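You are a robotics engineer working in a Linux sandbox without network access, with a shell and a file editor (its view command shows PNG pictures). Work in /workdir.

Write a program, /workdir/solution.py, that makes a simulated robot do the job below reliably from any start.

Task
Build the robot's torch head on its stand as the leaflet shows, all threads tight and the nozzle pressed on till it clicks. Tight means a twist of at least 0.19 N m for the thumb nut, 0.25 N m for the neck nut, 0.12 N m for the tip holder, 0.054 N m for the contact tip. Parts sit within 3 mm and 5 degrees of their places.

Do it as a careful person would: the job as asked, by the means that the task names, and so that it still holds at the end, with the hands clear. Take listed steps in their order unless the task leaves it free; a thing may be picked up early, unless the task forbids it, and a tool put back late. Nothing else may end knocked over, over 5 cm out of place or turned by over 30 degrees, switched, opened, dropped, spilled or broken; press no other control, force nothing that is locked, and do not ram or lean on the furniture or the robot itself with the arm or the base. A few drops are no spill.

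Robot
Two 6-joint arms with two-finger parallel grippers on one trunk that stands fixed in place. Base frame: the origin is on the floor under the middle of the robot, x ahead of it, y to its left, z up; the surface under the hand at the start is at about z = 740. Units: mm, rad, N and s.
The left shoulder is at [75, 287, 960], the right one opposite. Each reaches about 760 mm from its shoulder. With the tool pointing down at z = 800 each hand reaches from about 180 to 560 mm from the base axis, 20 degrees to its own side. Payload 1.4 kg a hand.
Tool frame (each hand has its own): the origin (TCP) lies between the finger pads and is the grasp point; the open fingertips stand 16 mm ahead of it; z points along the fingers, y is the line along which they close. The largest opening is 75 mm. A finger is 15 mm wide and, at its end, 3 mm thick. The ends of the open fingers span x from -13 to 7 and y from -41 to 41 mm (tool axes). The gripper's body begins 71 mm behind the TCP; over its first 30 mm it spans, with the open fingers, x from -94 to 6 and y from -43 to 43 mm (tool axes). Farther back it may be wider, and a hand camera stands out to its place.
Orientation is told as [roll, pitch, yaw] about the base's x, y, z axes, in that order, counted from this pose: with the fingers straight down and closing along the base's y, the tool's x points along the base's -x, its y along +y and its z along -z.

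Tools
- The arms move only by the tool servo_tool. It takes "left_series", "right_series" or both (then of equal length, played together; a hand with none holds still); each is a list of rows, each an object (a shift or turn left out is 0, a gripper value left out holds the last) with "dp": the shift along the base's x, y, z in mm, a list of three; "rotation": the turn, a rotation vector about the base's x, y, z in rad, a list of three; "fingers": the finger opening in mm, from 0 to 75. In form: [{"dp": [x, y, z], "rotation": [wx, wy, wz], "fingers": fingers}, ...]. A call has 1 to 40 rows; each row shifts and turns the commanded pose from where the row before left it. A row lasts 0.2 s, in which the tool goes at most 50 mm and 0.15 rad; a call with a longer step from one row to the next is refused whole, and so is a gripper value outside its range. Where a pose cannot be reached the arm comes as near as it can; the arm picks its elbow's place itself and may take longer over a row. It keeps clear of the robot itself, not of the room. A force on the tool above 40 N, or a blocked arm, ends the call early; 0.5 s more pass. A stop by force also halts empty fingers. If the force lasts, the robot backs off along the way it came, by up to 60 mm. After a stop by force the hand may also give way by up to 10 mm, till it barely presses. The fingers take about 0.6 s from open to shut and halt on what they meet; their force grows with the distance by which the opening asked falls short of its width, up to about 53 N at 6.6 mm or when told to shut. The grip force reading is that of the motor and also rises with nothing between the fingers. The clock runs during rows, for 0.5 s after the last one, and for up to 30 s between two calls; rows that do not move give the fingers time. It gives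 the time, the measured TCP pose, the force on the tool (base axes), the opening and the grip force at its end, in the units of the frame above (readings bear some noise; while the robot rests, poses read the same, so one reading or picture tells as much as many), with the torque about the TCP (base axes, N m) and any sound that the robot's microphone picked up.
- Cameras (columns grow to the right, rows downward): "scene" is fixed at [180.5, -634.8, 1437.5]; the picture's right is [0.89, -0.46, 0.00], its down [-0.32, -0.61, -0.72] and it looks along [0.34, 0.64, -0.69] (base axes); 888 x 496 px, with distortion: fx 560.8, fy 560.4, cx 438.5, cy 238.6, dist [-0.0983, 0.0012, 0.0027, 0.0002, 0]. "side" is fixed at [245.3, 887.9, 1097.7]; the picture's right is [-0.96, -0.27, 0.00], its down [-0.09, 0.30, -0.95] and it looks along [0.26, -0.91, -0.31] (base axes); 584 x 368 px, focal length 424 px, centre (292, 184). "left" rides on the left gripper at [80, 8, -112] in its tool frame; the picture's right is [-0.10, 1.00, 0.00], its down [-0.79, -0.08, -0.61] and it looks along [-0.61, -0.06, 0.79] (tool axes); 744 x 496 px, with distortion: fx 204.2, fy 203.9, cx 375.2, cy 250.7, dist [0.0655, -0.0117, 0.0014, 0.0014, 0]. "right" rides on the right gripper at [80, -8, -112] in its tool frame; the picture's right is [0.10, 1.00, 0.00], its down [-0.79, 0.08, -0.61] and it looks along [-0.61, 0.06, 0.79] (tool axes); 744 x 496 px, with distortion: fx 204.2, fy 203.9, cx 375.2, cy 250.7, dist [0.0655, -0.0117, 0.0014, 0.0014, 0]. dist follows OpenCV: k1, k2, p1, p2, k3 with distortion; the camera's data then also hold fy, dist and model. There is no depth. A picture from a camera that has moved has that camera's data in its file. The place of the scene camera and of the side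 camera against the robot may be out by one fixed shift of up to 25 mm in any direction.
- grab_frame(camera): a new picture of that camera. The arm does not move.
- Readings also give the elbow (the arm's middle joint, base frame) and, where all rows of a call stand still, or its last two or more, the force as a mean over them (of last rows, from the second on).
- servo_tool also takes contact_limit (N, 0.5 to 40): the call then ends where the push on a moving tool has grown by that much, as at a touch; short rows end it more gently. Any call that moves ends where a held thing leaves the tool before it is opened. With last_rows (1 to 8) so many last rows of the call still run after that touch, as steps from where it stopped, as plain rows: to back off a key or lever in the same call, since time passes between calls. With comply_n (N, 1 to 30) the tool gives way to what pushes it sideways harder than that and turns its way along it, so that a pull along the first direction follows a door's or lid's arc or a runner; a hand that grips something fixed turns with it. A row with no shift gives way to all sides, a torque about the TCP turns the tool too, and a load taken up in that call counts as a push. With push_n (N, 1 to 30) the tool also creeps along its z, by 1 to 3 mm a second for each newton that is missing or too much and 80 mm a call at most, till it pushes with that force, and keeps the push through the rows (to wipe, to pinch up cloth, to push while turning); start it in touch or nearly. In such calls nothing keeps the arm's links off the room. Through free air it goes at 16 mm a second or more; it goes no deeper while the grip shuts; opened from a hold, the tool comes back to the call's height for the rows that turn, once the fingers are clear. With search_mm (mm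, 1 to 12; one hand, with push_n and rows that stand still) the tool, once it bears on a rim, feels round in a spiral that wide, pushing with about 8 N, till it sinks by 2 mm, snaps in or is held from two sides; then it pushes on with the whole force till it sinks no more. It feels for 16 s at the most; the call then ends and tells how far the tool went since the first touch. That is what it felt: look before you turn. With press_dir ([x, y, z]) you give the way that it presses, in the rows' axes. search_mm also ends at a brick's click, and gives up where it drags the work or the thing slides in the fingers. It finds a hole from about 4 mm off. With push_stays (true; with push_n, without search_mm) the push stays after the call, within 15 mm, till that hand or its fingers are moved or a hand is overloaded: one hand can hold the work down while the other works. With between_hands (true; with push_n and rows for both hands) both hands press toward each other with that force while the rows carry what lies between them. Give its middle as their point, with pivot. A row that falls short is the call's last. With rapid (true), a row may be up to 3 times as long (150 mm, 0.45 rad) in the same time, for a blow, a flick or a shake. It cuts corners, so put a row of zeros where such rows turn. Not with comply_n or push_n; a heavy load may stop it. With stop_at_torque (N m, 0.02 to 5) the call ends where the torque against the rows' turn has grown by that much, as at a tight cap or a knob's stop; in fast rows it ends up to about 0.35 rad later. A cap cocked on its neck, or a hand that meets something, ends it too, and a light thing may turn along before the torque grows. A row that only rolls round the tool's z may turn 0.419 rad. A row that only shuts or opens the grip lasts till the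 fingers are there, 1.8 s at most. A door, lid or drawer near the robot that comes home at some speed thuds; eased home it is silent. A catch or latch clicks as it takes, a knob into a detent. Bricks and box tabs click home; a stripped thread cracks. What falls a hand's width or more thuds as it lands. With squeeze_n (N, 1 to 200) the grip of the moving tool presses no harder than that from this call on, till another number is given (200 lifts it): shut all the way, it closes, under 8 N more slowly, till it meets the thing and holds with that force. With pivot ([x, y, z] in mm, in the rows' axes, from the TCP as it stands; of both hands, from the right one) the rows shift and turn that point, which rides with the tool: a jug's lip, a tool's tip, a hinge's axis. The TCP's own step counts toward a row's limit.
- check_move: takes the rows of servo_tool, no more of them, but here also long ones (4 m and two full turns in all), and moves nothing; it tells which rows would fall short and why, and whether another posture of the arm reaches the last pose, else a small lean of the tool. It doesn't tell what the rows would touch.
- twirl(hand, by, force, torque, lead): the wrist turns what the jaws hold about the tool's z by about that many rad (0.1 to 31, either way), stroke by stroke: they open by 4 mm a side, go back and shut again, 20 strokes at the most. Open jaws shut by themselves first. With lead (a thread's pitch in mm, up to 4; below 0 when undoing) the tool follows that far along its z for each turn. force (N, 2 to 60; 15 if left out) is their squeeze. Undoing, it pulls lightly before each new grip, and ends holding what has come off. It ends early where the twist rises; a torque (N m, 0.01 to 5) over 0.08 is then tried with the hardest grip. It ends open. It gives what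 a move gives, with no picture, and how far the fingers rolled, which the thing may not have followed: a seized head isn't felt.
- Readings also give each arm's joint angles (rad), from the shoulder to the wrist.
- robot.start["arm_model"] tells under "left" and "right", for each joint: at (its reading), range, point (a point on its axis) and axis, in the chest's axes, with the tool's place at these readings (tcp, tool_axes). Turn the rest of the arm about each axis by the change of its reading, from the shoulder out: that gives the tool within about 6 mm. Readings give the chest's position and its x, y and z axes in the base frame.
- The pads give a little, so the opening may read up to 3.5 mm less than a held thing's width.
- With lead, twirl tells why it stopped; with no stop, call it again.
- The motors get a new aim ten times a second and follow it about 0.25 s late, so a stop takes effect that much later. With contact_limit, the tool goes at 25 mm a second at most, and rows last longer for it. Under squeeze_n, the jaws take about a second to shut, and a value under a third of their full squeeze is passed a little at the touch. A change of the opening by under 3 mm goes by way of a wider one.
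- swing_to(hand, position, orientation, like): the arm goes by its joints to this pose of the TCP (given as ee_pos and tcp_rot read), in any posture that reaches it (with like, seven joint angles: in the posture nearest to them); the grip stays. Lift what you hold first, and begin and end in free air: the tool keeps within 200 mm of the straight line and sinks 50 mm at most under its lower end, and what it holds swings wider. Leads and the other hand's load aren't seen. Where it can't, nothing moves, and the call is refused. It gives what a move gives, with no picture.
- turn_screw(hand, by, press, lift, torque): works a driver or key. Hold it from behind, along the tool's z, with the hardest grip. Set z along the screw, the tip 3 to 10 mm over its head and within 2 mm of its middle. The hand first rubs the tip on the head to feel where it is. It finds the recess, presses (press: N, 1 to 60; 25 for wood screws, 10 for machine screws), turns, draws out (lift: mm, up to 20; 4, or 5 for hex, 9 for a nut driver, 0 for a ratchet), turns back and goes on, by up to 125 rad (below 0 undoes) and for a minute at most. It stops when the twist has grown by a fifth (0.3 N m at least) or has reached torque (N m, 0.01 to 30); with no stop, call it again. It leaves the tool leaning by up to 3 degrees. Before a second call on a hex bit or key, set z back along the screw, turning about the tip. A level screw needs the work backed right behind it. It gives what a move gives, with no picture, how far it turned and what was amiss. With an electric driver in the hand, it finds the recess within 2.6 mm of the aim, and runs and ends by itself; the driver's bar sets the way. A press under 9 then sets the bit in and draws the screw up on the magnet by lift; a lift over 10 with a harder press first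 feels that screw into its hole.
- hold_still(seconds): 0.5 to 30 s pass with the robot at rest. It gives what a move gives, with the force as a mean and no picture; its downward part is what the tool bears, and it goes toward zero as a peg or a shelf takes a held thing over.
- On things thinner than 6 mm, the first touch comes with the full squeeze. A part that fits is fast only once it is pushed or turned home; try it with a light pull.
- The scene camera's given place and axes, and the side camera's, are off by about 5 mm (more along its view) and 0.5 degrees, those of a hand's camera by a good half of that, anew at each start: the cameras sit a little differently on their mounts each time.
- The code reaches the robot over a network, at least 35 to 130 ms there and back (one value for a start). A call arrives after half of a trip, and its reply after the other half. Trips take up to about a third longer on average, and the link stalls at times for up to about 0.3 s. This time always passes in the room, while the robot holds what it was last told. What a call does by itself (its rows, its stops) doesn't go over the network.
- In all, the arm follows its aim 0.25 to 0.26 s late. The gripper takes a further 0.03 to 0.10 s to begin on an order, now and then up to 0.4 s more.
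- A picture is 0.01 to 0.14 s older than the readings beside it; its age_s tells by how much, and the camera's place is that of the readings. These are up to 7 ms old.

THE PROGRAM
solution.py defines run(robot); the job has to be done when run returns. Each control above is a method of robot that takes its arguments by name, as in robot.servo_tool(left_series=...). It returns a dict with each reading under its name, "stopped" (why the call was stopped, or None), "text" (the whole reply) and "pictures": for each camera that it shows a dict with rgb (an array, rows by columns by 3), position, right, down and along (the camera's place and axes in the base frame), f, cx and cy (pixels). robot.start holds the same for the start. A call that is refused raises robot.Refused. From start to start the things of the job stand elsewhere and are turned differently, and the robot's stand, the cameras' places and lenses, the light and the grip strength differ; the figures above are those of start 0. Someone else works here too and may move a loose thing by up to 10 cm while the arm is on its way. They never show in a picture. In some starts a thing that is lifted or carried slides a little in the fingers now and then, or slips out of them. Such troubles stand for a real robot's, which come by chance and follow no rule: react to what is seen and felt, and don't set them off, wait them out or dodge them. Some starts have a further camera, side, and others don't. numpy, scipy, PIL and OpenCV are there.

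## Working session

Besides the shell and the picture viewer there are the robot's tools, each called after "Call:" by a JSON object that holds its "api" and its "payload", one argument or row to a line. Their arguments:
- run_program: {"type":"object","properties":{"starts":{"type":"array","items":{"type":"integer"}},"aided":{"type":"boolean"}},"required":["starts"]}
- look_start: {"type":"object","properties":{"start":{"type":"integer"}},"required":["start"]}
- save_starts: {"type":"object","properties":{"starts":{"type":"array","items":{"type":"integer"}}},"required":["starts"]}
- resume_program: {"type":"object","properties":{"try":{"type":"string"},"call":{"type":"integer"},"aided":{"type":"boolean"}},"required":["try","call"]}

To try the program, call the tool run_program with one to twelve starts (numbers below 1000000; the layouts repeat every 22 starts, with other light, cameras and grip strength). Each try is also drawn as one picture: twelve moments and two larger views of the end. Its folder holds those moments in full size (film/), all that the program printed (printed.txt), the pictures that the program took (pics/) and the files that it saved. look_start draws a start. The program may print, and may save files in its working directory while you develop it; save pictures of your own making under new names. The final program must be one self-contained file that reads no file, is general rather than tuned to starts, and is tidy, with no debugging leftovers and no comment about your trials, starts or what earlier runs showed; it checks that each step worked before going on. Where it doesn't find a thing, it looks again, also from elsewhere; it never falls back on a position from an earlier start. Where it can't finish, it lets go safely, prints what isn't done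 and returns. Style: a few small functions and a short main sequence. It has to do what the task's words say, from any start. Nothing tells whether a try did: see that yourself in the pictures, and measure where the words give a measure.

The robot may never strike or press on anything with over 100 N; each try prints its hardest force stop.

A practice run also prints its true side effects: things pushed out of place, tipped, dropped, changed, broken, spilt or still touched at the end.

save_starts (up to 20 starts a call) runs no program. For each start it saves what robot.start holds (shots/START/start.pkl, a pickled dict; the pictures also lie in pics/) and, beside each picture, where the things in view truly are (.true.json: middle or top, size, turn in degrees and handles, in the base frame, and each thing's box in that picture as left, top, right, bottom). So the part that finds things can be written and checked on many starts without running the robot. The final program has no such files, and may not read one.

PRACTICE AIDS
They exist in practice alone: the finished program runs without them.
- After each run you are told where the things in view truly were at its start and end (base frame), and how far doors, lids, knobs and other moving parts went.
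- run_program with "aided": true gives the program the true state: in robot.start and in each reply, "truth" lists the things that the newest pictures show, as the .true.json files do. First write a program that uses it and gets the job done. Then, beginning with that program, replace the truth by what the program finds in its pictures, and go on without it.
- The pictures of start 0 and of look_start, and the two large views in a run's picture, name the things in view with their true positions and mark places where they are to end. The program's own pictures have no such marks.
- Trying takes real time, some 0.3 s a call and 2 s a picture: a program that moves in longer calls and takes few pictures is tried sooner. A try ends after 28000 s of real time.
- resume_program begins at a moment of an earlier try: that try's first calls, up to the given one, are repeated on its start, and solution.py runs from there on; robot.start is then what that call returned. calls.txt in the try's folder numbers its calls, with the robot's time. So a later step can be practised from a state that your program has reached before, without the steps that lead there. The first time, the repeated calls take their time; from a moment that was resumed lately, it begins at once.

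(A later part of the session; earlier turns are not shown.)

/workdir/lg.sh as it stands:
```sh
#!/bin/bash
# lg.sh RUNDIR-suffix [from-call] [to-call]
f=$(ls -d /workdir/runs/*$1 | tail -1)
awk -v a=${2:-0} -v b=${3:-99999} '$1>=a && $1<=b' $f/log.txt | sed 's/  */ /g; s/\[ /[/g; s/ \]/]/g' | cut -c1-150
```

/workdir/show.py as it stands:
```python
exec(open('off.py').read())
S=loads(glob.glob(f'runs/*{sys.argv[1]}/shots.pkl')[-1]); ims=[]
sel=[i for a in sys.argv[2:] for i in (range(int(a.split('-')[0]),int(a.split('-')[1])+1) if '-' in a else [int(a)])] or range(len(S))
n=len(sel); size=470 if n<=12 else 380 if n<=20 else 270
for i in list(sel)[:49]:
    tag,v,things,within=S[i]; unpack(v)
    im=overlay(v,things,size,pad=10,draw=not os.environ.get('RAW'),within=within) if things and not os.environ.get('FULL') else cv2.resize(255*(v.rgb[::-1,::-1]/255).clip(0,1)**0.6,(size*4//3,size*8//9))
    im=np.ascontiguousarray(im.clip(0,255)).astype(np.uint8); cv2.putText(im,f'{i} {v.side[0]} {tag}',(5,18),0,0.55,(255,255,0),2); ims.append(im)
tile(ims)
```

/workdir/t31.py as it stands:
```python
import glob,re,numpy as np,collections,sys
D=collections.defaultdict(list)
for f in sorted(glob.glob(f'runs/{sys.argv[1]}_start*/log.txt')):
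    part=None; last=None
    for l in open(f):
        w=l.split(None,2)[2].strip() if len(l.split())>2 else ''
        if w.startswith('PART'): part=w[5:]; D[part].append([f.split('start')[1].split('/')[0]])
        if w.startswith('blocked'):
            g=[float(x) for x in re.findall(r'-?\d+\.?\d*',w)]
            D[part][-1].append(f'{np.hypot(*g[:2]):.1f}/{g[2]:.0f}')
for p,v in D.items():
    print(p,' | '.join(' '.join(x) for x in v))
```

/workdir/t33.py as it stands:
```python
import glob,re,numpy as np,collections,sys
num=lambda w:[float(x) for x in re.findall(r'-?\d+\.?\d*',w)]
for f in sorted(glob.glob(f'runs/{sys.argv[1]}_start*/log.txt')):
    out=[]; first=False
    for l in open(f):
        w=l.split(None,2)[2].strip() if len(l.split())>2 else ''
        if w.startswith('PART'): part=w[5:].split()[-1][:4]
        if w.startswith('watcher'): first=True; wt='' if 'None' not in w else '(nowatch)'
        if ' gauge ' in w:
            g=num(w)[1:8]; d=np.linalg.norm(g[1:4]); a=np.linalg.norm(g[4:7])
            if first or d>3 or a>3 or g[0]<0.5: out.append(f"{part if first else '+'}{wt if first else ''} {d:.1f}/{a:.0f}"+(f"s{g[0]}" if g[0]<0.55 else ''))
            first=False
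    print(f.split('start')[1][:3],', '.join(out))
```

View /workdir/v/b.png

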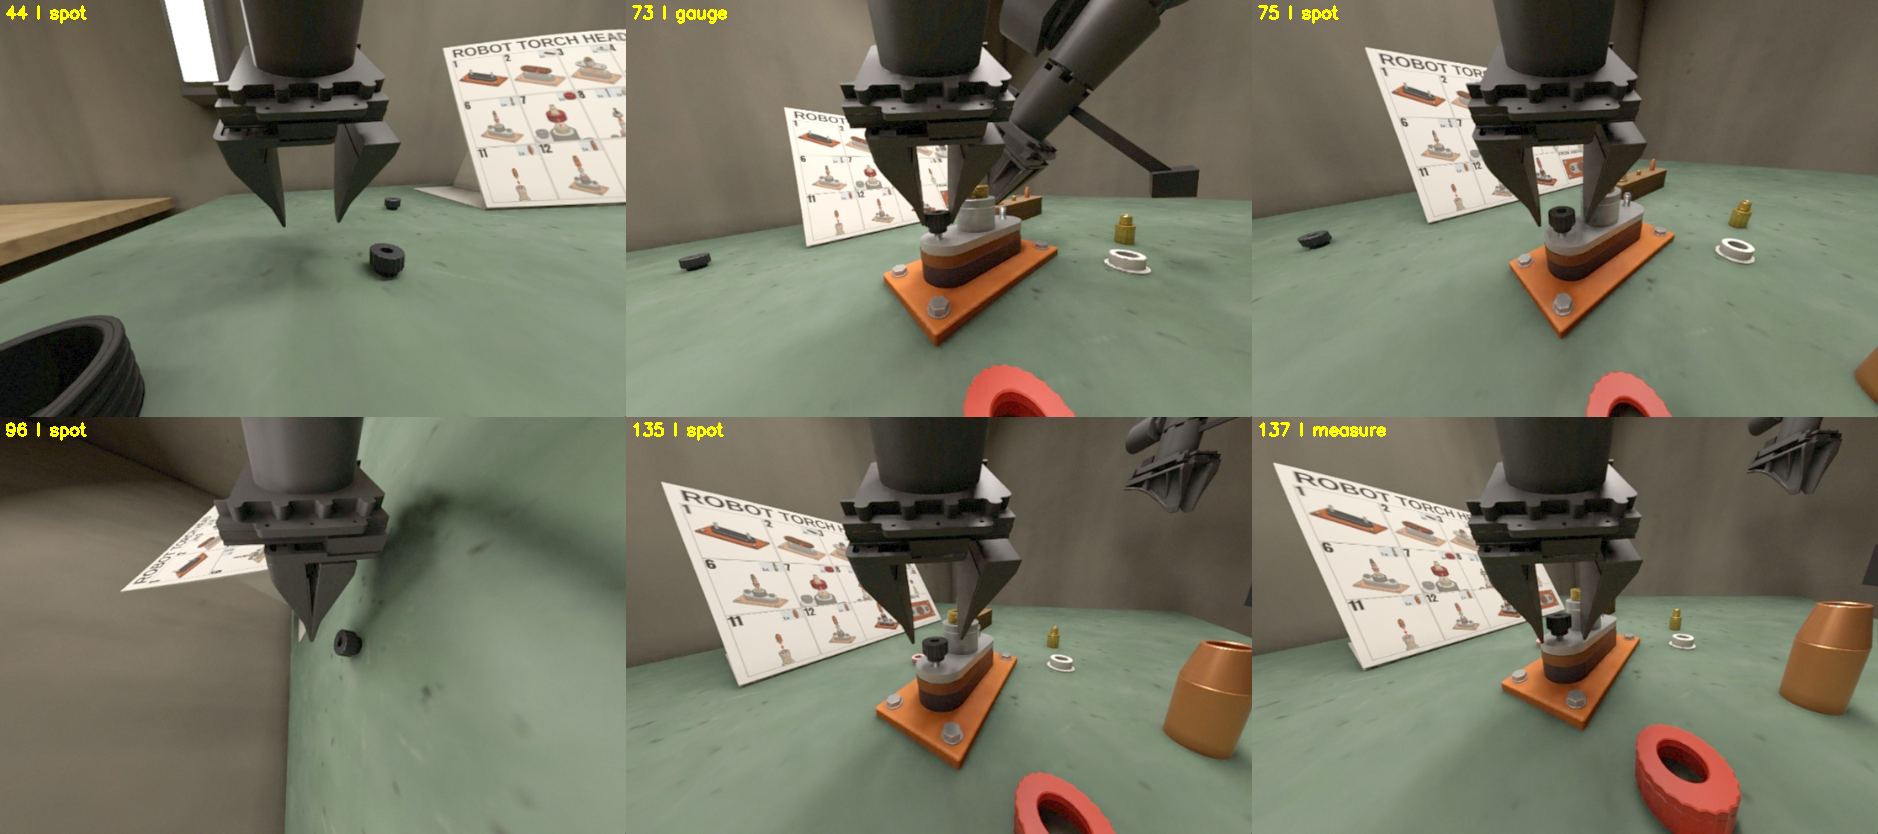

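```bash
cd /workdir; ./lg.sh 046_start98 | grep -v " sink " | grep -B8 -A2 "TROUBLE" | cut -c1-140; echo; ./lg.sh 046_start101 | grep -v -e " sink " -e confirm | awk '/PART neck nut/{n++} /PART wire/{n=0} n>=1' | grep -e blocked -e TROUBLE -e watcher -e plan -e '!!' -e opening| cut -c1-140 | head -60
```

```text
 551 1159 #127 gauge 0.66 [0.57 0.03 -0.66] [0. 0.2 -0.] [(0.68, [-0.2, 0.1, -0.2], 0.65), (0.0,)]
 551 1159 gauged e [-2.1 -1.2 4.7] [-0.3 0.2 -0.4] cmd [3.2 3.2 0.2] F [-3.6 -3.3 -0.4] 36.7
 555 1163 #129 gauge 0.66 [0.02 0. -0.23] [0. -0. -0.] [(0.66, [-0.2, 0.1, -0.2], 0.64), (0.0,)]
 555 1163 gauged e [-0.1 0.4 2.6] [0. -0.3 -0.4] cmd [3. 2.9 0.1] F [0.7 0.6 0.7] 36.7
 575 1185 #131 gauge 0.63 [0.06 -0.07 -0.05] [-0. 0.6 0.] [(0.73, [-0.3, 0.3, -0.2], 0.66), (0.0,)]
 575 1185 blocked e [-0.6 -0.3 -0.3] [-0.1 -0.5 -0.2] cmd [0.3 -0.7 -2.1] F [0.9 1.4 6.3] 36.7
 581 1215 screw left 0.35 -0.54 3.6
 585 1231 !! stopped in row 19 (left hand): the force on the tool passed its limit at 50 N (the reading 
 585 1231 TROUBLE the left arm did not get through: stopped in row 19 (left hand): the force on the tool passed its limit at 50 N (the readi
 632 1324 confirm rack [559.81 -167.7 740.] 1.56 0.7
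 632 1324 confirm insulator sleeve [285.26 -283.76 740.] 0.0 0.7

 590 1206 plan neck nut left 1.63 -1.07 0.55
 602 1230 opening 36.1 55.8
 608 1256 watcher [559.27 -61.05 844.59] worker -0.64
 631 1290 blocked e [2.5 -1.1 38.] [-1. -1.3 0.9] cmd [-1.3 0.5 -2.2] F [-4.6 3.1 -0.6] 36.1
 656 1328 blocked e [8.9 -4.2 51.7] [-0.7 0.2 1.3] cmd [-3.9 1.9 -10.6] F [-6.1 3.7 15.] 36.1
 677 1359 blocked e [7. -2.6 52.3] [-3.3 -2.7 1.3] cmd [-1.4 1.5 -4.5] F [-2.9 0.7 4.1] 36.1
 702 1396 blocked e [9.6 -3.8 51.9] [-3.1 -2.8 1.5] cmd [-2.4 1.8 -8.5] F [-5.7 3.4 11.8] 36.1
 724 1426 blocked e [8.6 -3. 52.4] [-2.5 -2.1 1.5] cmd [-1.9 1.3 -5.4] F [-2.1 0.7 6.5] 36.1
 746 1461 blocked e [8.3 -2.9 52.7] [-3.5 -2.9 1.1] cmd [-1.5 2.2 -5.4] F [0.6 -0.6 4.9] 36.1
 769 1497 blocked e [8.9 -3. 52.7] [-3.2 -2.8 1.6] cmd [-0.9 2.8 -6.4] F [-4.8 2.7 5.6] 36.1
 794 1535 blocked e [9.9 -4.2 52.3] [-2.9 -2.7 1.4] cmd [-2.4 1.3 -7.2] F [-7.2 2.6 5.4] 36.3
 815 1564 blocked e [8.8 -3.5 52.6] [-3. -2.4 1.1] cmd [-1.2 2. -4.7] F [-4.5 1.8 2.8] 36.3
 840 1597 blocked e [8.5 -3.5 52.9] [-3.8 -4. 1.2] cmd [-1.5 2.3 -4.9] F [-1.5 1. 4.6] 36.3
 840 1597 TROUBLE the neck nut does not go on
 851 1627 watcher [549.69 -42.13 845.26] worker -0.94
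 872 1653 blocked e [2.7 -1.2 37.7] [-1.5 -0.7 0.9] cmd [-1. -0.8 -1.2] F [0. -0.3 1.5] 36.3
 892 1680 blocked e [5.2 -3.2 52.5] [-3.6 -2.2 0.5] cmd [-1.3 0.9 -4.3] F [-0.2 0.8 1.1] 36.3
 910 1707 blocked e [6.9 -3.2 52.9] [-3.9 -3.2 0.7] cmd [-1.8 1.6 -4.3] F [-1.3 1.2 4.] 36.3
 932 1740 blocked e [5.7 -2.9 52.7] [-4.5 -3.3 0.4] cmd [-0.6 2. -4.7] F [-0.4 0.9 4.3] 36.3
 955 1780 blocked e [5.5 -3. 52.7] [-4.4 -3.3 0.2] cmd [-1.3 1.1 -5.] F [-1.2 0.3 4.1] 36.3
 977 1816 blocked e [6.1 -2.9 52.8] [-3.9 -2.7 0.5] cmd [-1. 2.5 -4.1] F [0.5 0.3 6.] 36.3
 1000 1859 blocked e [5.6 -2.8 52.8] [-4.2 -3.2 0.3] cmd [-0.7 2.2 -4.7] F [-2.1 1.8 2.2] 36.3
 1023 1896 blocked e [7.2 -4.4 53.] [-4.2 -3. 0.2] cmd [-1.8 1.4 -5.5] F [-4. 2.9 4.2] 36.3
 1046 1935 blocked e [6.6 -3.6 53.] [-4.1 -2.6 0.] cmd [-1.4 2.1 -4.8] F [-4.9 2.2 3.2] 36.3
 1070 1974 blocked e [6.5 -3.4 53.2] [-5. -3.6 -0.2] cmd [-1.6 2.2 -5.1] F [-2.7 1.8 3.9] 36.3
 1070 1974 TROUBLE the neck nut does not go on
 1133 2109 plan neck nut left 2.22 -0.7 0.55
 1144 2128 opening 37.0 55.8
 1151 2154 !! ['right hand out of reach, approached as far as the arm can: row 18 (row 18: the arm would meet the other arm; s']
 1151 2154 TROUBLE the right arm did not get through: out of reach
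 1153 2156 !! ['left hand out of reach, approached as far as the arm can: row 2 (row 2: the arm would meet the other arm; shor']
 1162 2193 watcher [579.47 -46.53 843.44] worker -0.58
 1193 2238 blocked e [0.2 -0.7 -0.6] [-0.8 -0.2 0.3] cmd [0.5 1.1 -1.7] F [0.3 -0.8 4.1] 37.0
 1235 2375 !! stopped in row 29 (left hand): the torque grew by the amount asked; the commanded pose is 
 1241 2384 !! stopped in row 4 (left hand): the torque grew by the amount asked; the commanded pose is n 
 1249 2395 !! stopped in row 3 (left hand): the torque grew by the amount asked; the commanded pose is n 
```

```bash
cd /workdir; ./lg.sh 046_start101 608 660 | cut -c1-125; awk '$1>=575 && $1<=586' runs/046_start98/calls.txt | tr '\n' ';'
```

```text
 608 1256 watcher [559.27 -61.05 844.59] worker -0.64
 610 1259 #147 gauge 0.6 [0.29 -0.79 -0.57] [-0.5 1.3 0.3] [(0.81, [0.6, -0.2, 0.6], 0.66), (0.76, [-1.0, 0.2, 0.2], 0.61)]
 610 1259 gauged e [-2.2 0.2 95.6] [1.2 1. 0.5] cmd [1. -1.2 -0.4] F [1.2 -0.5 1.8] 36.1
 612 1264 sink 0.0 e [0.2 0.4 7.4] [0.4 0.1 0.] cmd [0.6 -3. -1.1] F [0.7 -0.4 2.] 36.1
 613 1264 sink 1.3 e [0.5 -0.6 6.5] [0.3 0. -0.] cmd [0.2 -2.3 -2.4] F [-0.4 -0.2 1.6] 36.1
 614 1265 sink 0.6 e [0.3 0.1 4.6] [0.3 -0. 0.] cmd [-0. -2.5 -1.8] F [0.1 0. 1.2] 36.1
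 616 1268 #149 gauge 0.62 [-0.46 0.24 0.1] [0. -0.3 -0.] [(0.81, [0.3, -0.1, 0.5], 0.64), (0.0,)]
 616 1268 gauged e [1.9 0.6 6.3] [0.2 -0.5 0.9] cmd [-0. -2.5 -1.8] F [0.1 0. 1.2] 36.1
 617 1269 sink 0.4 e [0.9 0.7 3.1] [0.2 -0.5 0.] cmd [-0.5 -3.1 -2.2] F [0. -0.1 1.8] 36.1
 619 1272 #151 gauge 0.63 [-0.14 0.13 0.24] [0. -0.2 -0.] [(0.81, [0.2, -0.0, 0.3], 0.65), (0.0,)]
 619 1272 gauged e [1.2 1.2 3.] [0.1 -0.6 0.9] cmd [-0.5 -3.1 -2.2] F [0. -0.1 1.8] 36.1
 620 1273 sink 0.7 e [1.4 -0. 2.6] [-0.1 -0.7 -0.] cmd [-1.6 -2.9 -2.9] F [0.6 0.1 5.5] 36.1
 621 1275 sink 1.6 e [1.2 -0.3 2.5] [-0.1 -0.7 0.] cmd [-2.5 -2.6 -3.8] F [1.4 0.1 7.] 36.1
 622 1276 sink 2.4 e [1.5 -0.6 2.3] [-0.3 -0.9 0.] cmd [-3.7 -2.1 -4.6] F [-6.2 2.8 2.3] 36.1
 623 1277 sink 3.3 e [1.1 -0.6 2.2] [-0.3 -0.9 0.] cmd [-4.5 -1.6 -5.5] F [1.6 -0.2 9.] 36.1
 624 1279 sink 4.0 e [0.8 -0.9 2.] [-0.3 -1. -0.] cmd [-4.9 -0.8 -6.3] F [-1.3 1.8 6.5] 36.1
 625 1280 sink 5.0 e [1.1 -0.4 2.] [-0.3 -1. 0.] cmd [-5.2 -0.6 -7.3] F [-1. 0.7 7.8] 36.1
 626 1282 sink 5.7 e [0.8 -0.7 1.7] [-0.4 -1. -0.] cmd [-4.9 -0. -8.] F [-0.6 0.9 8.5] 36.1
 627 1284 sink 6.5 e [1.1 -0.4 1.5] [-0.5 -1.1 0.] cmd [-5.2 0.3 -8.8] F [-0.3 0.6 12.2] 36.1
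 628 1285 sink 7.2 e [1.3 -0.5 1.2] [-0.6 -1. 0.] cmd [-5.4 0.7 -9.5] F [-1.4 1.7 13.1] 36.1
 631 1290 #153 gauge 0.64 [0.08 0.15 -0.17] [0. -0.1 -0.] [(0.8, [0.2, -0.1, 0.4], 0.64), (0.0,)]
 631 1290 blocked e [2.5 -1.1 38.] [-1. -1.3 0.9] cmd [-1.3 0.5 -2.2] F [-4.6 3.1 -0.6] 36.1
 634 1294 #155 gauge 0.63 [0.04 0.06 0.11] [0. -0.3 -0.] [(0.81, [0.2, -0.1, 0.4], 0.65), (0.0,)]
 636 1297 sink 3.4 e [3.5 -2.1 14.7] [-0.8 -0.8 0.] cmd [-7.9 4. -9.5] F [1.7 -0.7 8.6] 36.1
 637 1299 sink 6.6 e [3.6 -1.3 13.8] [-1. -1.1 -0.] cmd [-10.2 4.8 -12.6] F [0.6 1.2 12.5] 36.1
 638 1300 sink 8.1 e [4.1 -1. 13.3] [-1.1 -1.3 -0.] cmd [-10.6 5.5 -14.1] F [-5.2 3.8 10.5] 36.1
 640 1303 #157 gauge 0.61 [0.28 0.07 -0.94] [0. -0.3 -0.] [(0.74, [0.2, -1.0, 1.2], 0.64), (0.0,)]
 640 1303 gauged e [5. -2.2 16.9] [-1. -1.6 1.3] cmd [-10.6 5.5 -14.1] F [-5.2 3.8 10.5] 36.1
 641 1306 sink 3.7 e [5. -2.4 16.5] [-1.2 -2. 0.] cmd [-14.7 7.5 -17.5] F [-1.2 0.8 16.9] 36.1
 642 1307 sink 5.3 e [5.4 -2. 16.1] [-1.3 -2.1 0.] cmd [-16.1 9. -19.] F [-2. 1.4 17.6] 36.1
 643 1308 sink 6.9 e [5.8 -1.3 15.8] [-1.7 -2.2 -0.] cmd [-16.6 9.5 -20.6] F [-2.8 1.7 20.3] 36.1
 644 1310 sink 8.5 e [5.3 -2.4 15.4] [-1.7 -2.2 -0.] cmd [-16.1 10.6 -22.2] F [-3.9 2.9 20.2] 36.1
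 646 1313 #159 gauge 0.63 [0.43 0.04 -0.72] [-0. 0. 0.] [(0.42, [-0.3, 0.5, -0.8], 0.63), (0.0,)]
 646 1313 gauged e [5.8 -3. 17.] [-1.5 -2.1 0.6] cmd [-16.1 10.6 -22.2] F [-3.9 2.9 20.2] 36.1
 647 1316 sink 3.1 e [5.6 -2.7 16.1] [-1.6 -2.5 -0.] cmd [-20.7 12.8 -24.8] F [-3.2 2.1 22.6] 36.1
 648 1317 sink 5.3 e [5.5 -1.8 14.3] [-2. -2.3 0.] cmd [-21.2 13.9 -26.8] F [-5.8 2.5 23.9] 36.1
 649 1318 sink 4.8 e [5.4 -1.1 11.8] [-1.8 -2. 0.] cmd [-21.2 13.6 -26.3] F [-4.7 3.3 24.3] 36.1
 650 1320 sink 4.8 e [5.2 -0.9 9.8] [-1.8 -2. -0.] cmd [-21. 13.4 -26.3] F [-5.5 3.3 24.7] 36.1
 651 1321 sink 6.5 e [5.8 -1.1 9.5] [-1.9 -2.2 0.] cmd [-21.5 13.6 -28.] F [-6.2 4.2 26.4] 36.1
 652 1322 sink 7.4 e [7.3 -1.6 8.5] [-2. -2.5 -0.] cmd [-22.9 14.1 -29.] F [-6.5 4.5 26.] 36.1
 653 1324 sink 8.9 e [8.1 -1.8 7.9] [-2.2 -2.7 0.] cmd [-23.6 14.2 -30.5] F [-7. 4.3 27.7] 36.1
 656 1328 #161 gauge 0.61 [0.48 0.13 -1.26] [0.1 4.8 -0.1] [(0.65, [0.0, -1.2, 1.3], 0.64), (0.0,)]
 656 1328 blocked e [8.9 -4.2 51.7] [-0.7 0.2 1.3] cmd [-3.9 1.9 -10.6] F [-6.1 3.7 15.] 36.1
 659 1333 #163 gauge 0.64 [-0.41 0. 1.42] [0. 0.3 -0.] [(0.78, [0.6, -0.3, 1.1], 0.65), (0.0,)]
575 1229.0 s grab_frame;576 1238.1 s servo_tool;577 1241.3 s servo_tool;578 1244.2 s servo_tool;579 1245.2 s servo_tool;580 1248.5 s servo_tool;581 1250.9 s servo_tool;582 1260.0 s servo_tool;583 1265.8 s servo_tool;584 1274.6 s servo_tool;585 1279.9 s servo_tool;586 1281.1 s servo_tool;
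```

```bash
cd /workdir; python3 show.py 046_start101 152 154 156 158 160 162 164 172
```

```text
(no output)
```

View /workdir/v/a.png

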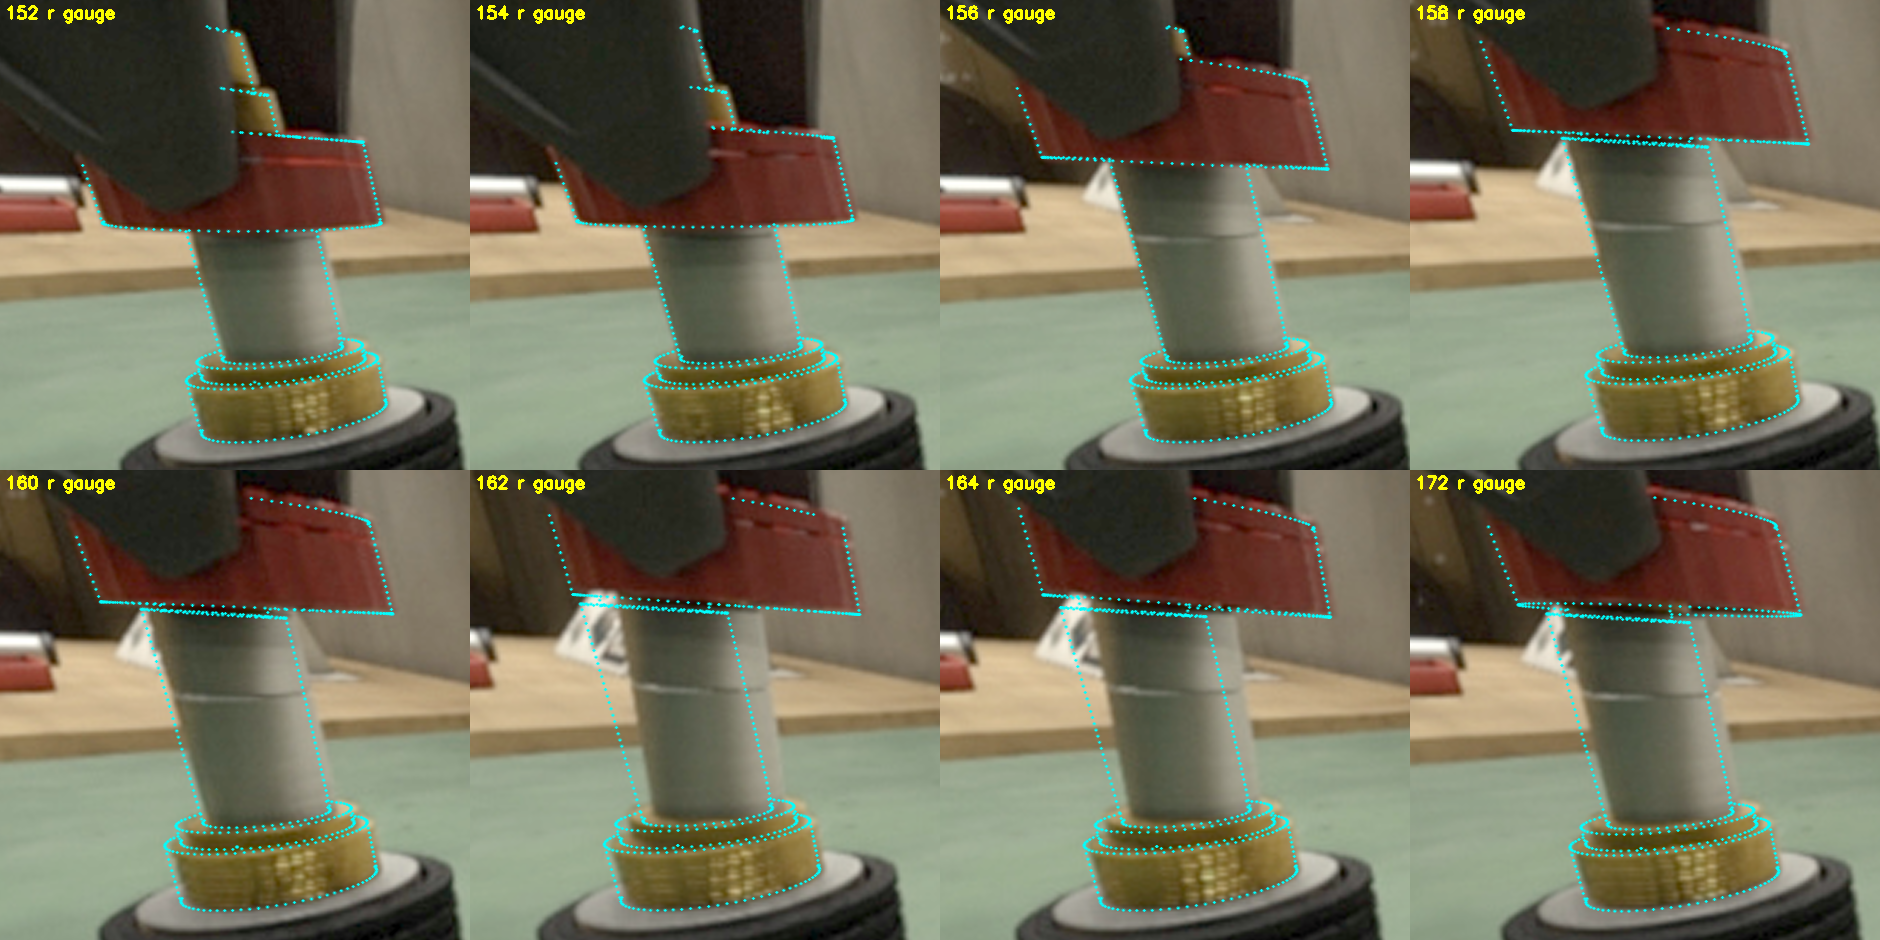

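```bash
cd /workdir; python3 t31.py 046 | cut -c1-220 | head -30; python3 t33.py 046 | cut -c1-200 | head -30
```

```text
insulating plate 100 0.4/1 | 101 0.6/0 | 102 0.4/1 | 103 0.6/0 | 104 0.3/1 | 105 0.8/0 | 107 0.4/0 | 108 0.5/1 | 96 1.9/34 0.9/1 | 97 0.5/0 | 98 0.5/0 | 99 0.3/0
torch body 100 0.9/2 | 101 0.5/0 | 102 0.3/1 | 103 0.4/0 | 104 0.5/1 | 105 0.6/0 | 107 0.8/1 | 108 0.4/1 | 96 0.3/-0 | 97 0.3/0 | 98 0.1/1 | 99 1.0/0
thumb nut 100 0.2/0 | 100 0.8/0 | 101 0.2/1 | 101 0.9/1 | 102 2.3/11 1.2/2 | 102 0.8/1 | 103 1.1/1 | 103 4.5/8 0.1/0 | 104 0.8/1 | 105 0.3/0 | 105 0.3/1 | 107 0.3/1 | 107 0.7/1 | 108 0.6/1 | 108 0.8/1 | 96 0.2/0 | 96 0.6
rubber boot 100 0.4/25 0.4/1 | 101 0.8/2 | 103 2.1/34 0.2/1 | 105 1.8/1 | 107 0.6/1 | 108 0.5/1 | 96 2.3/33 1.4/33 1.1/1 | 98 0.1/2
torch neck 100 0.7/-1 | 101 0.1/0 | 103 0.6/0 | 105 0.3/-0 | 107 0.9/1 | 108 0.3/1 | 96 0.5/-0 | 98 0.6/1
neck nut 100 0.4/-1 | 101 2.7/38 9.8/52 7.5/52 10.3/52 9.1/52 8.8/53 9.4/53 10.8/52 9.5/53 9.2/53 3.0/38 6.1/52 7.6/53 6.4/53 6.3/53 6.8/53 6.3/53 8.4/53 7.5/53 7.3/53 0.7/-1 | 103 0.1/-1 | 105 0.2/-1 | 107 0.8/-0 | 108 
wire liner 100 1.2/-2 | 101 0.8/-1 | 103 1.3/-1 | 105 1.7/-1 | 107 4.0/48 0.9/-1 | 108 0.2/0 | 96 0.6/-1 | 98 1.9/-1
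insulator sleeve 100 1.6/0 | 101 1.1/0 | 103 0.6/0 | 105 0.8/-0 | 107 0.7/0 | 108 0.4/1 | 96 1.4/-0 | 98 0.8/0
tip holder 100 1.7/6 0.6/0 | 101 1.0/8 1.1/1 | 103 0.4/-0 | 105 1.5/-0 | 107 1.2/7 1.2/7 0.4/7 0.5/1 | 108 0.2/1 | 96 0.2/-0 | 98 0.6/0
gas diffuser 100 0.7/2 | 101 1.1/5 0.9/1 | 103 0.5/0 | 105 0.7/-1 | 107 0.6/1 | 108 0.5/2 | 96 0.3/0 | 98 0.3/1
contact tip 100 0.5/0 | 101 0.8/1 | 103 0.8/0 | 105 0.6/0 | 107 0.5/1 | 108 0.6/4 1.9/11 0.9/2 1.0/2 0.7/2 | 96 0.4/1 | 98 0.3/1
gas nozzle 100 1.0/-2 | 101 0.3/-1 | 103 0.9/3 | 105 0.2/-2 | 107 0.8/3 0.3/-2 | 108 0.9/-2 | 96 0.9/-1 | 98 0.1/-2
100 plat 0.5/0, body 0.3/1, nut 0.7/0, nut 0.7/0, boot 0.4/0, neck 1.3/1, nut 1.5/0, line 1.0/0, slee 1.0/0, hold 1.1/0, diff 2.4/1, tip 0.5/0, nozz 1.8/1
101 plat 0.5/0, body 0.9/0, nut 1.0/1s0.53, nut 0.4/1s0.52, boot 0.1/1, neck 1.0/0, nut 1.0/1, + 1.4/5, nut 0.8/1, nut 0.5/1, line 1.4/0, slee 0.5/1, hold 1.4/1, diff 3.3/0, tip 0.8/0, nozz 0.6/0
102 plat 1.1/0, body 3.9/1, nut 3.4/1, nut 1.8/0
103 plat 0.3/0, body 0.8/0, nut 0.6/1, nut 0.9/0, boot 3.3/1, neck 1.4/1, nut 5.7/3, line 1.4/0, + 2.3/3, slee 1.0/1, hold 0.1/0, diff 0.3/0, tip 1.8/0, nozz 2.2/1
104 plat 5.5/0, body 0.8/0, nut 0.7/0
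105 plat 0.2/0, body 0.3/0, nut 0.8/0s0.53, nut 0.4/1, boot 4.6/1, neck 0.9/0, nut 1.5/1, line 0.8/0, slee 0.1/1, hold 0.6/0, diff 0.8/1, tip 1.5/0, nozz 1.5/0
107 plat 0.4/0, body 0.6/1, nut 0.3/0, nut 1.1/2, boot 1.5/0, neck 1.4/1, nut 0.3/1, line 0.9/0, slee 0.8/0, hold 1.7/1, diff 0.5/1, tip 0.3/1, nozz 0.7/0
108 plat 0.5/0, body 0.4/2, nut 0.4/0, nut 0.7/0, boot 1.0/0, neck 1.7/0, nut 0.5/0, line 1.9/1, slee 0.4/0s0.54, hold 0.8/1, diff 1.6/1, tip 1.6/1, nozz 1.7/2
96/ plat 0.2/0, body 0.7/0, nut 0.5/0s0.54, nut 0.6/1, boot 4.6/3, neck 1.1/0, nut 2.3/0, line 2.2/0, slee 1.3/0, hold 1.0/1, diff 2.9/1, tip 1.4/0, nozz 1.0/1
97/ plat 0.1/0, body 0.6/0, nut 0.6/1, nut 1.7/2, + 4.4/5, + 4.6/5, nut 3.8/1, + 8.4/14s0.54, nut 1.5/1, nut 0.6/0s0.46, + 0.6/0s0.46, + 0.7/0s0.46, + 0.4/0s0.46, + 0.2/0s0.44, + 0.6/0s0.47, + 0.2/0s0
98/ plat 0.2/0, body 0.3/2, nut 0.2/0, nut 0.5/0, boot 1.6/1, neck 2.0/1, nut 1.6/1, line 1.2/0, + 2.9/4, slee 0.3/1, hold 3.8/0, diff 0.3/1, tip 0.4/0, nozz 0.8/0
99/ plat 0.4/0, body 0.2/0, nut 4.5/1, nut 0.7/1
```

```bash
cd /workdir; for s in 103 107; do ./lg.sh 046_start$s | grep -v -e " sink " -e confirm | awk '/PART gas nozzle/{n++} n>=1' | tail -n +9 | cut -c1-130; echo; done; grep -h "PART gas nozzle" -A200 runs/046_start{96,98,100,105,108}/log.txt | grep -e " press " -e heard -e measure -e spot | sed 's/  */ /g' | cut -c1-110 | head -50
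```

```text
 1182 2594 #259 gauge 0.64 [1.54 -0.27 -1.6] [0.2 0.7 -0.1] [(0.74, [0.1, -0.6, -0.3], 0.7), (0.9, [0.2, 0.0, 0.7], 0.64)]
 1182 2594 gauged e [-7.3 -2.1 80.3] [-0.8 1.1 1.9] cmd [5.4 1. 5.7] F [2.1 1. -0.1] 27.9
 1186 2600 #261 gauge 0.61 [-0.03 -0.06 -0.06] [0. -0.4 -0.] [(0.68, [-0.2, 0.1, -0.2], 0.7), (0.0,)]
 1186 2600 gauged e [-1.7 1.3 4.6] [-0.1 -0.4 1.5] cmd [5.6 0.7 2.] F [0.6 0.1 1.4] 27.9
 1189 2604 #263 gauge 0.68 [-0.33 0.01 0.02] [-0. -0. 0.] [(0.75, [0.2, -0.0, 0.2], 0.69), (0.0,)]
 1189 2604 gauged e [-0.2 0.3 1.7] [0.2 -0.4 1.2] cmd [5.5 0.7 3.5] F [2.6 1.4 0.1] 27.9
 1207 2637 #265 gauge 0.69 [0.42 0.03 -0.56] [-0. 0.4 0.] [(0.72, [-0.1, 0.2, -0.0], 0.75), (0.0,)]
 1207 2637 blocked e [0.8 -0.4 2.9] [0.4 -0.7 1.3] cmd [-0.1 0.1 -1.1] F [-2.1 -1.4 2.2] 27.9
 1214 2677 #267 spot 0.37 [0. 0. -1.85] [0. 0. 0.] [(0.8,)]
 1219 2682 #268 measure 0.39 [0. 0. 8.17] [0. 0. 0.] [(0.79, [0.3, 0.3, 0.4], 0.54)]
 1219 2682 TROUBLE the gas nozzle is not on the torch
 1263 2768 #269 survey 0 [0. 0. 0.] [0. 0. 0.] [(0.88,), (0.97,)]
 1267 2782 #287 spot 0.52 [0. 0. -1.46] [0. 0. 0.] [(0.81,)]
 1270 2786 #288 measure 0.49 [0.25 -2.9 8.08] [0. 0. 0.] [(0.78, [0.2, 0.4, 0.4], 0.53)]
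 1275 2792 press 0.35 [0.2 -0.2 -0.5] [1.1 0.6 1.7]
 1276 2794 press 0.35 [0.01 -0.23 -3.49] [3. 2.1 4.7]
 1277 2796 press 0.35 [0.11 -0.44 -4.9] [4.9 1.6 7.5]
 1278 2799 press 0.35 [0.3 -0.75 -5.91] [3.1 2.2 9.4]
 1279 2801 press 0.35 [0.01 -0.46 -6.81] [2.4 0.9 11.2]
 1280 2803 press 0.35 [0.1 -0.87 -7.92] [1. 1. 12.8]
 1281 2805 press 0.35 [-0.19 -0.4 -10.03] [-0.5 -0.3 10.]
 1282 2807 !! ['heard: snap']
 1286 2816 #289 spot 0.7 [-1.54 1.03 -7.68] [0. 0. 0.] [(0.8,)]
 1286 2816 rests gas nozzle [-1.29 -1.87 0.4 0. 0. 0.]
 1286 2816 state 13 calls 1286 cpu 163 MB 256

 1244 2749 #274 gauge 0.63 [0.66 -0.09 -0.23] [0.2 0.4 -0.1] [(0.77, [-0.0, -0.3, -0.2], 0.71), (0.89, [0.3, 0.1, 0.3], 0.62)]
 1244 2749 gauged e [-4.1 1.4 79.9] [-0.9 1.3 0.5] cmd [3.4 0.3 7.2] F [6.7 5. 2.4] 28.7
 1247 2755 #276 gauge 0.64 [-0.23 0.06 -0.08] [-0. -0. 0.] [(0.77, [0.1, -0.0, 0.1], 0.71), (0.0,)]
 1247 2755 gauged e [-4.1 -0.9 4.2] [-0.6 0.9 0.3] cmd [4.2 1.4 7.7] F [6.5 5. 1.2] 28.7
 1250 2759 #278 gauge 0.63 [-0.3 0.02 0.34] [-0. 0. 0.] [(0.76, [0.1, -0.0, 0.1], 0.71), (0.0,)]
 1250 2759 gauged e [-1.2 1. 2.3] [0.1 0.1 0.2] cmd [5.3 1.4 8.8] F [6.4 5.1 1.2] 28.7
 1272 2795 #280 gauge 0.64 [0.63 -0.01 -0.76] [-0. 0.1 0.] [(0.74, [-0.0, 0.0, 0.0], 0.77), (0.0,)]
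 1272 2796 blocked e [0.8 -0.2 3.1] [0.4 -0.3 -0.1] cmd [0.7 -1.3 -0.2] F [-4.1 -3.8 1.6] 28.7
 1275 2803 #282 gauge 0.65 [0.17 0.03 0.19] [-0. -0. 0.] [(0.75, [-0.1, -0.4, -0.8], 0.59), (0.0,)]
 1279 2811 #284 gauge 0.64 [-0.25 -0.02 -0.03] [-0. 0.1 0.] [(0.74, [-0.1, 0.2, 0.1], 0.72), (0.0,)]
 1279 2811 gauged e [-1.6 -0.5 4.] [0.1 0.3 0.] cmd [5.1 1.3 4.1] F [2.2 1.7 1.] 28.7
 1282 2817 #286 gauge 0.64 [0.05 0. -0.07] [-0. 0. 0.] [(0.74, [-0.1, 0.2, 0.1], 0.72), (0.0,)]
 1282 2817 gauged e [-1.6 -0.4 3.9] [0.1 0.3 0.] cmd [6. 1.8 3.4] F [-2.3 -3.4 -2.] 28.7
 1293 2839 #288 gauge 0.65 [0.1 -0.03 -0.17] [-0. 0.1 0.] [(0.74, [0.0, 0.0, 0.0], 0.0), (0.0,)]
 1293 2839 blocked e [0.1 0.3 -2.1] [0.1 0. -0.] cmd [0.4 -0.2 -0.4] F [1.4 1.2 4.1] 28.7
 1303 2888 #290 spot 0.7 [0. 0. 1.56] [0. 0. 0.] [(0.87,)]
 1308 2894 #291 measure 0.72 [0. 0. 3.37] [0. 0. 0.] [(0.84, [1.2, -0.6, 1.5], 0.6)]
 1311 2899 press 0.45 [-0.16 0.62 -0.28] [3.8 -2.1 8.1]
 1312 2902 press 0.45 [-0.23 1.03 -1.03] [1.8 -1.4 8.]
 1313 2904 press 0.45 [-0.01 1.34 -2.06] [1.1 -1.2 11.2]
 1314 2906 press 0.45 [0.11 1.44 -2.69] [-0.8 -0.4 12.]
 1315 2908 !! ['heard: snap']
 1319 2915 #292 spot 0.7 [-0.48 -0.78 -0.8] [0. 0. 0.] [(0.86,)]
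 1319 2915 rests gas nozzle [-0.48 -0.78 2.58 0. 0. -1.18]
 1319 2915 TROUBLE the gas nozzle is 3 mm from its place
 1359 2990 #293 survey 0 [0. 0. 0.] [0. 0. 0.] [(0.93,), (0.88,)]
 1364 3007 #310 spot 0.71 [0. 0. 1.03] [0. 0. 0.] [(0.84,)]
 1368 3010 #311 measure 0.73 [0.83 -1.96 -0.03] [0. 0. 0.] [(0.84, [0.3, -0.4, 0.7], 0.65)]
 1370 3014 #312 spot 0.71 [-0.21 0.09 0.99] [0. 0. 0.] [(0.85,)]
 1370 3014 rests gas nozzle [0.62 -1.87 0.96 0. 0. 0.]
 1370 3014 state 13 calls 1370 cpu 175 MB 245

 1197 2562 #263 spot 0.7 [0.05 0.11 0. ] [0. 0. 0.] [(0.9,)]
 1199 2564 #264 spot 0.66 [0.38 0.07 0. ] [0. 0. 0.] [(0.82,)]
 1203 2567 #265 spot 0.63 [0.32 0.14 0. ] [0. 0. 0.] [(0.84,)]
 1252 2696 #274 spot 0.69 [ 0. 0. -0.91] [0. 0. 0.] [(0.85,)]
 1257 2700 #275 measure 0.63 [ 0. -0. 5.02] [0. 0. 0.] [(0.83, [0.7, 0.1, 0.5], 0.54)]
 1261 2707 press 0.45 [ 0.1 0.2 -0.6] [ 4.7 -2.7 4.6]
 1262 2709 press 0.45 [-0.3 -0.09 -1.3 ] [ 2.6 -1.2 5.3]
 1263 2711 press 0.45 [-0.01 0.03 -2.42] [-2.6 1.4 4.7]
 1264 2714 press 0.45 [-0.32 0.44 -3.63] [ 1.8 -2. 10. ]
 1265 2716 press 0.45 [-0.44 0.66 -4.75] [ 1. -1.2 11.3]
 1266 2719 press 0.45 [-0.34 0.67 -5.46] [-0.2 -0.2 12.5]
 1267 2721 press 0.45 [-0.24 0.69 -7.26] [-2.7 2.3 10.3]
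 1268 2724 !! ['heard: snap']
 1272 2732 #276 spot 0.71 [-0.26 -0.01 -5.8 ] [0. 0. 0.] [(0.83,)]
 1137 2483 #254 spot 0.7 [ 0.21 -0.06 0. ] [0. 0. 0.] [(0.79,)]
 1139 2485 #255 spot 0.67 [ 0.63 -0.14 0. ] [0. 0. 0.] [(0.7,)]
 1144 2488 #256 spot 0.65 [0.79 0.39 0. ] [0. 0. 0.] [(0.7,)]
 1190 2591 #265 spot 0.65 [ 0. 0. -0.12] [0. 0. 0.] [(0.84,)]
 1195 2595 #266 measure 0.61 [0. 0. 4.03] [0. 0. 0.] [(0.82, [1.0, -0.5, 1.1], 0.6)]
 1200 2602 press 0.35 [-0.2 0.01 -0.51] [ 3.4 -3.5 5. ]
 1201 2605 press 0.35 [ 0.1 0.4 -1.43] [ 3.9 -2. 8.9]
 1202 2607 press 0.35 [-0. -0.1 -2.11] [ 2.6 -1. 9.4]
 1203 2610 press 0.35 [-0.2 0.41 -3.24] [-3.7 1.2 8.9]
 1204 2612 press 0.35 [-0.4 0.02 -4.83] [-0.1 -0.3 10.8]
 1205 2614 !! ['heard: snap']
 1209 2621 #267 spot 0.73 [ 0.03 -0.02 -3.98] [0. 0. 0.] [(0.84,)]
 1157 2519 #251 spot 0.7 [0.48 0.1 0. ] [0. 0. 0.] [(0.81,)]
 1160 2521 #252 spot 0.66 [ 0.5 -0.09 0. ] [0. 0. 0.] [(0.75,)]
 1165 2524 #253 spot 0.63 [0.4 0.14 0. ] [0. 0. 0.] [(0.78,)]
 1210 2646 #262 spot 0.73 [0. 0. 1.39] [0. 0. 0.] [(0.88,)]
 1215 2651 #263 measure 0.72 [0. 0. 4.26] [0. 0. 0.] [(0.87, [0.9, -0.4, 1.2], 0.6)]
 1220 2657 press 0.45 [-0.21 0.22 -0.69] [ 3.4 -1.8 7.7]
 1221 2660 press 0.45 [ 0. 0.53 -1.59] [0. 0.2 7.3]
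 1222 2662 press 0.45 [-0.11 0.34 -2.69] [ 1.5 -0.8 10.9]
 1223 2665 press 0.45 [-0.41 0.47 -4.39] [-0.1 -0.7 10. ]
 1224 2667 !! ['heard: snap']
 1228 2674 #264 spot 0.74 [ 0.03 0.23 -2.7 ] [0. 0. 0.] [(0.88,)]
 1090 2506 #250 spot 0.71 [ 0.13 -0.3 0. ] [0. 0. 0.] [(0.73,)]
 1093 2510 #251 spot 0.71 [ 0.12 -0.42 0. ] [0. 0. 0.] [(0.62,)]
 1099 2515 #252 spot 0.64 [ 1.01 -0.38 0. ] [0. 0. 0.] [(0.56,)]
 1138 2612 #261 spot 0.69 [0. 0. 0.93] [0. 0. 0.] [(0.84,)]
 1142 2616 #262 measure 0.74 [0. 0. 3.57] [0. 0. 0.] [(0.84, [1.4, -0.3, 1.1], 0.58)]
 1145 2620 press 0.25 [-0.43 -0.19 -0.91] [ 4.3 -2.2 7.5]
 1146 2623 press 0.25 [-0.03 -0.18 -2.12] [ 3. -0.2 9.6]
 1147 2625 press 0.25 [-0.34 0.12 -3.12] [ 3.8 -1.1 11.5]
 1148 2627 press 0.25 [-0.33 0.13 -5.52] [ 0.6 -0.4 10.1]
 1149 2629 !! ['heard: snap']
 1153 2636 #263 spot 0.69 [ 0.03 0.34 -3.27] [0. 0. 0.] [(0.84,)]
 1215 2589 #303 spot 0.75 [0.04 0.04 0. ] [0. 0. 0.] [(0.79,)]
 1218 2591 #304 spot 0.73 [ 0.18 -0.07 0. ] [0. 0. 0.] [(0.73,)]
```

```bash
cd /workdir; ./lg.sh 046_start97 | grep -v -e " sink " -e "plan thumb nut None" | awk '/PART thumb/{n++} n>=1' | grep -v -e "confirm [rignwc]" -e "confirm torch" -e "confirm tip" -e stroke -e measure -e gauge| cut -c1-130 | head -50; grep -h heard runs/04[46]*/log.txt | sed 's/.*heard/heard/' | sort | uniq -c
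```

```text
 149 426 PART thumb nut
 149 427 plan thumb nut left 1.8 0.06 0.65
 153 435 #44 spot 0.62 [-0.64 0.41 0.] [0. 0. 0.] [(0.68,)]
 155 437 #45 spot 0.6 [0.21 0.12 0.] [0. 0. 0.] [(0.53,)]
 158 439 at grasp [0.15 0.45 -0.77]
 159 440 opening 22.2 53.0
 160 441 #46 spot 0.55 [0.46 -0.6 0.] [0. 0. 0.] [(0.54,)]
 165 465 watcher [486.01 53.95 807.47] worker -0.77
 186 493 blocked e [-0.7 -0.2 0.9] [-1.2 -0.2 -0.6] cmd [-0. -0.1 -2.4] F [-6.2 0.7 4.6] 22.2
 192 515 screw left 0.35 -0.29 3.7
 195 520 #55 spot 0.65 [0. 0. -0.64] [0. 0. 0.] [(0.84,)]
 267 671 !! stopped in row 4 (left hand): the torque grew by the amount asked; the commanded pose is n 
 281 692 !! stopped in row 4 (left hand): the torque grew by the amount asked; the commanded pose is n 
 289 702 !! stopped in row 3 (left hand): the torque grew by the amount asked; the commanded pose is n 
 297 711 !! stopped in row 7 (left hand): the torque grew by the amount asked; the commanded pose is n 
 302 716 #72 spot 0.63 [-0.25 -0.38 -0.53] [0. 0. 0.] [(0.83,)]
 302 716 rests thumb nut [-0.25 -0.38 -0.73 0. 0. 2.7]
 302 716 state 3 calls 302 cpu 64 MB 241
 302 716 PART thumb nut
 302 717 drag left [np.float64(63.1), np.float64(63.4)]
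 306 723 #73 spot 0.66 [0.46 0.43 0.] [0. 0. 0.] [(0.77,)]
 308 725 #74 spot 0.63 [0.25 0.5 0.] [0. 0. 0.] [(0.66,)]
 310 728 pressing [2.54 0.61 -0.36] [2.5 0.6 1.1]
 311 730 dragged [-61.07 -23.72 -10.59] [4.3 1.8 -3.1]
 353 820 confirm thumb nut [731.44 557.02 740.] 0.0 0.58
 353 822 #75 survey 0 [0. 0. 0.] [0. 0. 0.] [(0.85,), (0.88,)]
 353 822 drag left [np.float64(61.9), np.float64(62.2)]
 357 837 #95 spot 0.56 [2.27 0.37 0.] [0. 0. 0.] [(0.75,)]
 359 840 #96 spot 0.53 [0.59 0.02 0.] [0. 0. 0.] [(0.64,)]
 361 842 pressing [3.6 0.76 2.52] [-6.7 -2.6 5.5]
 362 845 dragged [-55.35 -21.47 4.73] [6.3 1.5 -2.1]
 404 927 confirm thumb nut [677.46 541.08 740.] 0.0 0.57
 404 928 #97 survey 0 [0. 0. 0.] [0. 0. 0.] [(0.85,), (0.88,)]
 404 929 plan thumb nut left 3.18 0.37 0.85
 409 942 #117 spot 0.48 [1.79 0.3 0.] [0. 0. 0.] [(0.7,)]
 412 945 #118 spot 0.46 [-0.32 -0.42 0.] [0. 0. 0.] [(0.6,)]
 415 947 at grasp [-3.59 -1.96 -3.22]
 416 947 opening 22.5 52.6
 417 949 #119 spot 0.46 [-1.19 -0.55 0.] [0. 0. 0.] [(0.65,)]
 423 975 watcher [608.57 30.66 836.63] worker 0.17
 443 1002 blocked e [3.8 0. 8.6] [-1.3 -1.2 2.] cmd [-1.6 -0.2 -1.4] F [-5.2 1.6 1.5] 22.7
 462 1026 blocked e [3.1 -1.6 8.7] [-1.6 -1.6 2.] cmd [-0.8 0.1 -1.4] F [-1. 0.1 0.6] 22.7
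 479 1049 blocked e [3.2 -1.8 8.7] [-1.8 -0.7 2.] cmd [-0.9 -0.2 -0.8] F [-0.6 0.5 0.] 22.7
 501 1073 blocked e [6.3 -0.7 8.7] [-1.9 -2. 2.3] cmd [-1.5 -0.1 -1.7] F [-1.8 2. 2.4] 22.7
 519 1095 blocked e [3.1 -3.3 8.7] [-1.8 -1. 1.5] cmd [-1. 0.1 -0.7] F [-2.2 1.2 0.8] 22.7
 536 1114 blocked e [3.7 -1.7 9.] [-2.1 -1.3 1.8] cmd [-0.9 -0.1 -1.1] F [2. -1.4 1.4] 22.7
 556 1137 blocked e [3.4 0.5 8.9] [-1.2 -1.8 2.4] cmd [-1.1 -1.2 -1.3] F [0.1 0.1 2.8] 22.7
 588 1173 blocked e [5.7 -0.6 14.1] [-0.6 -8.6 2.8] cmd [-1.6 -0.1 -2.9] F [-1.4 0.8 1.8] 22.7
 607 1197 blocked e [4.2 -1.5 8.7] [-2.3 2.7 1.8] cmd [-1.1 0.1 -1.9] F [-2.3 1.6 0.2] 22.7
 629 1224 blocked e [3. 0. 9.1] [-1.1 -2.8 2.5] cmd [-1. -1.4 -1.7] F [0.1 -1.7 2.9] 22.7
     13 heard: snap']
      4 heard: thud']
```

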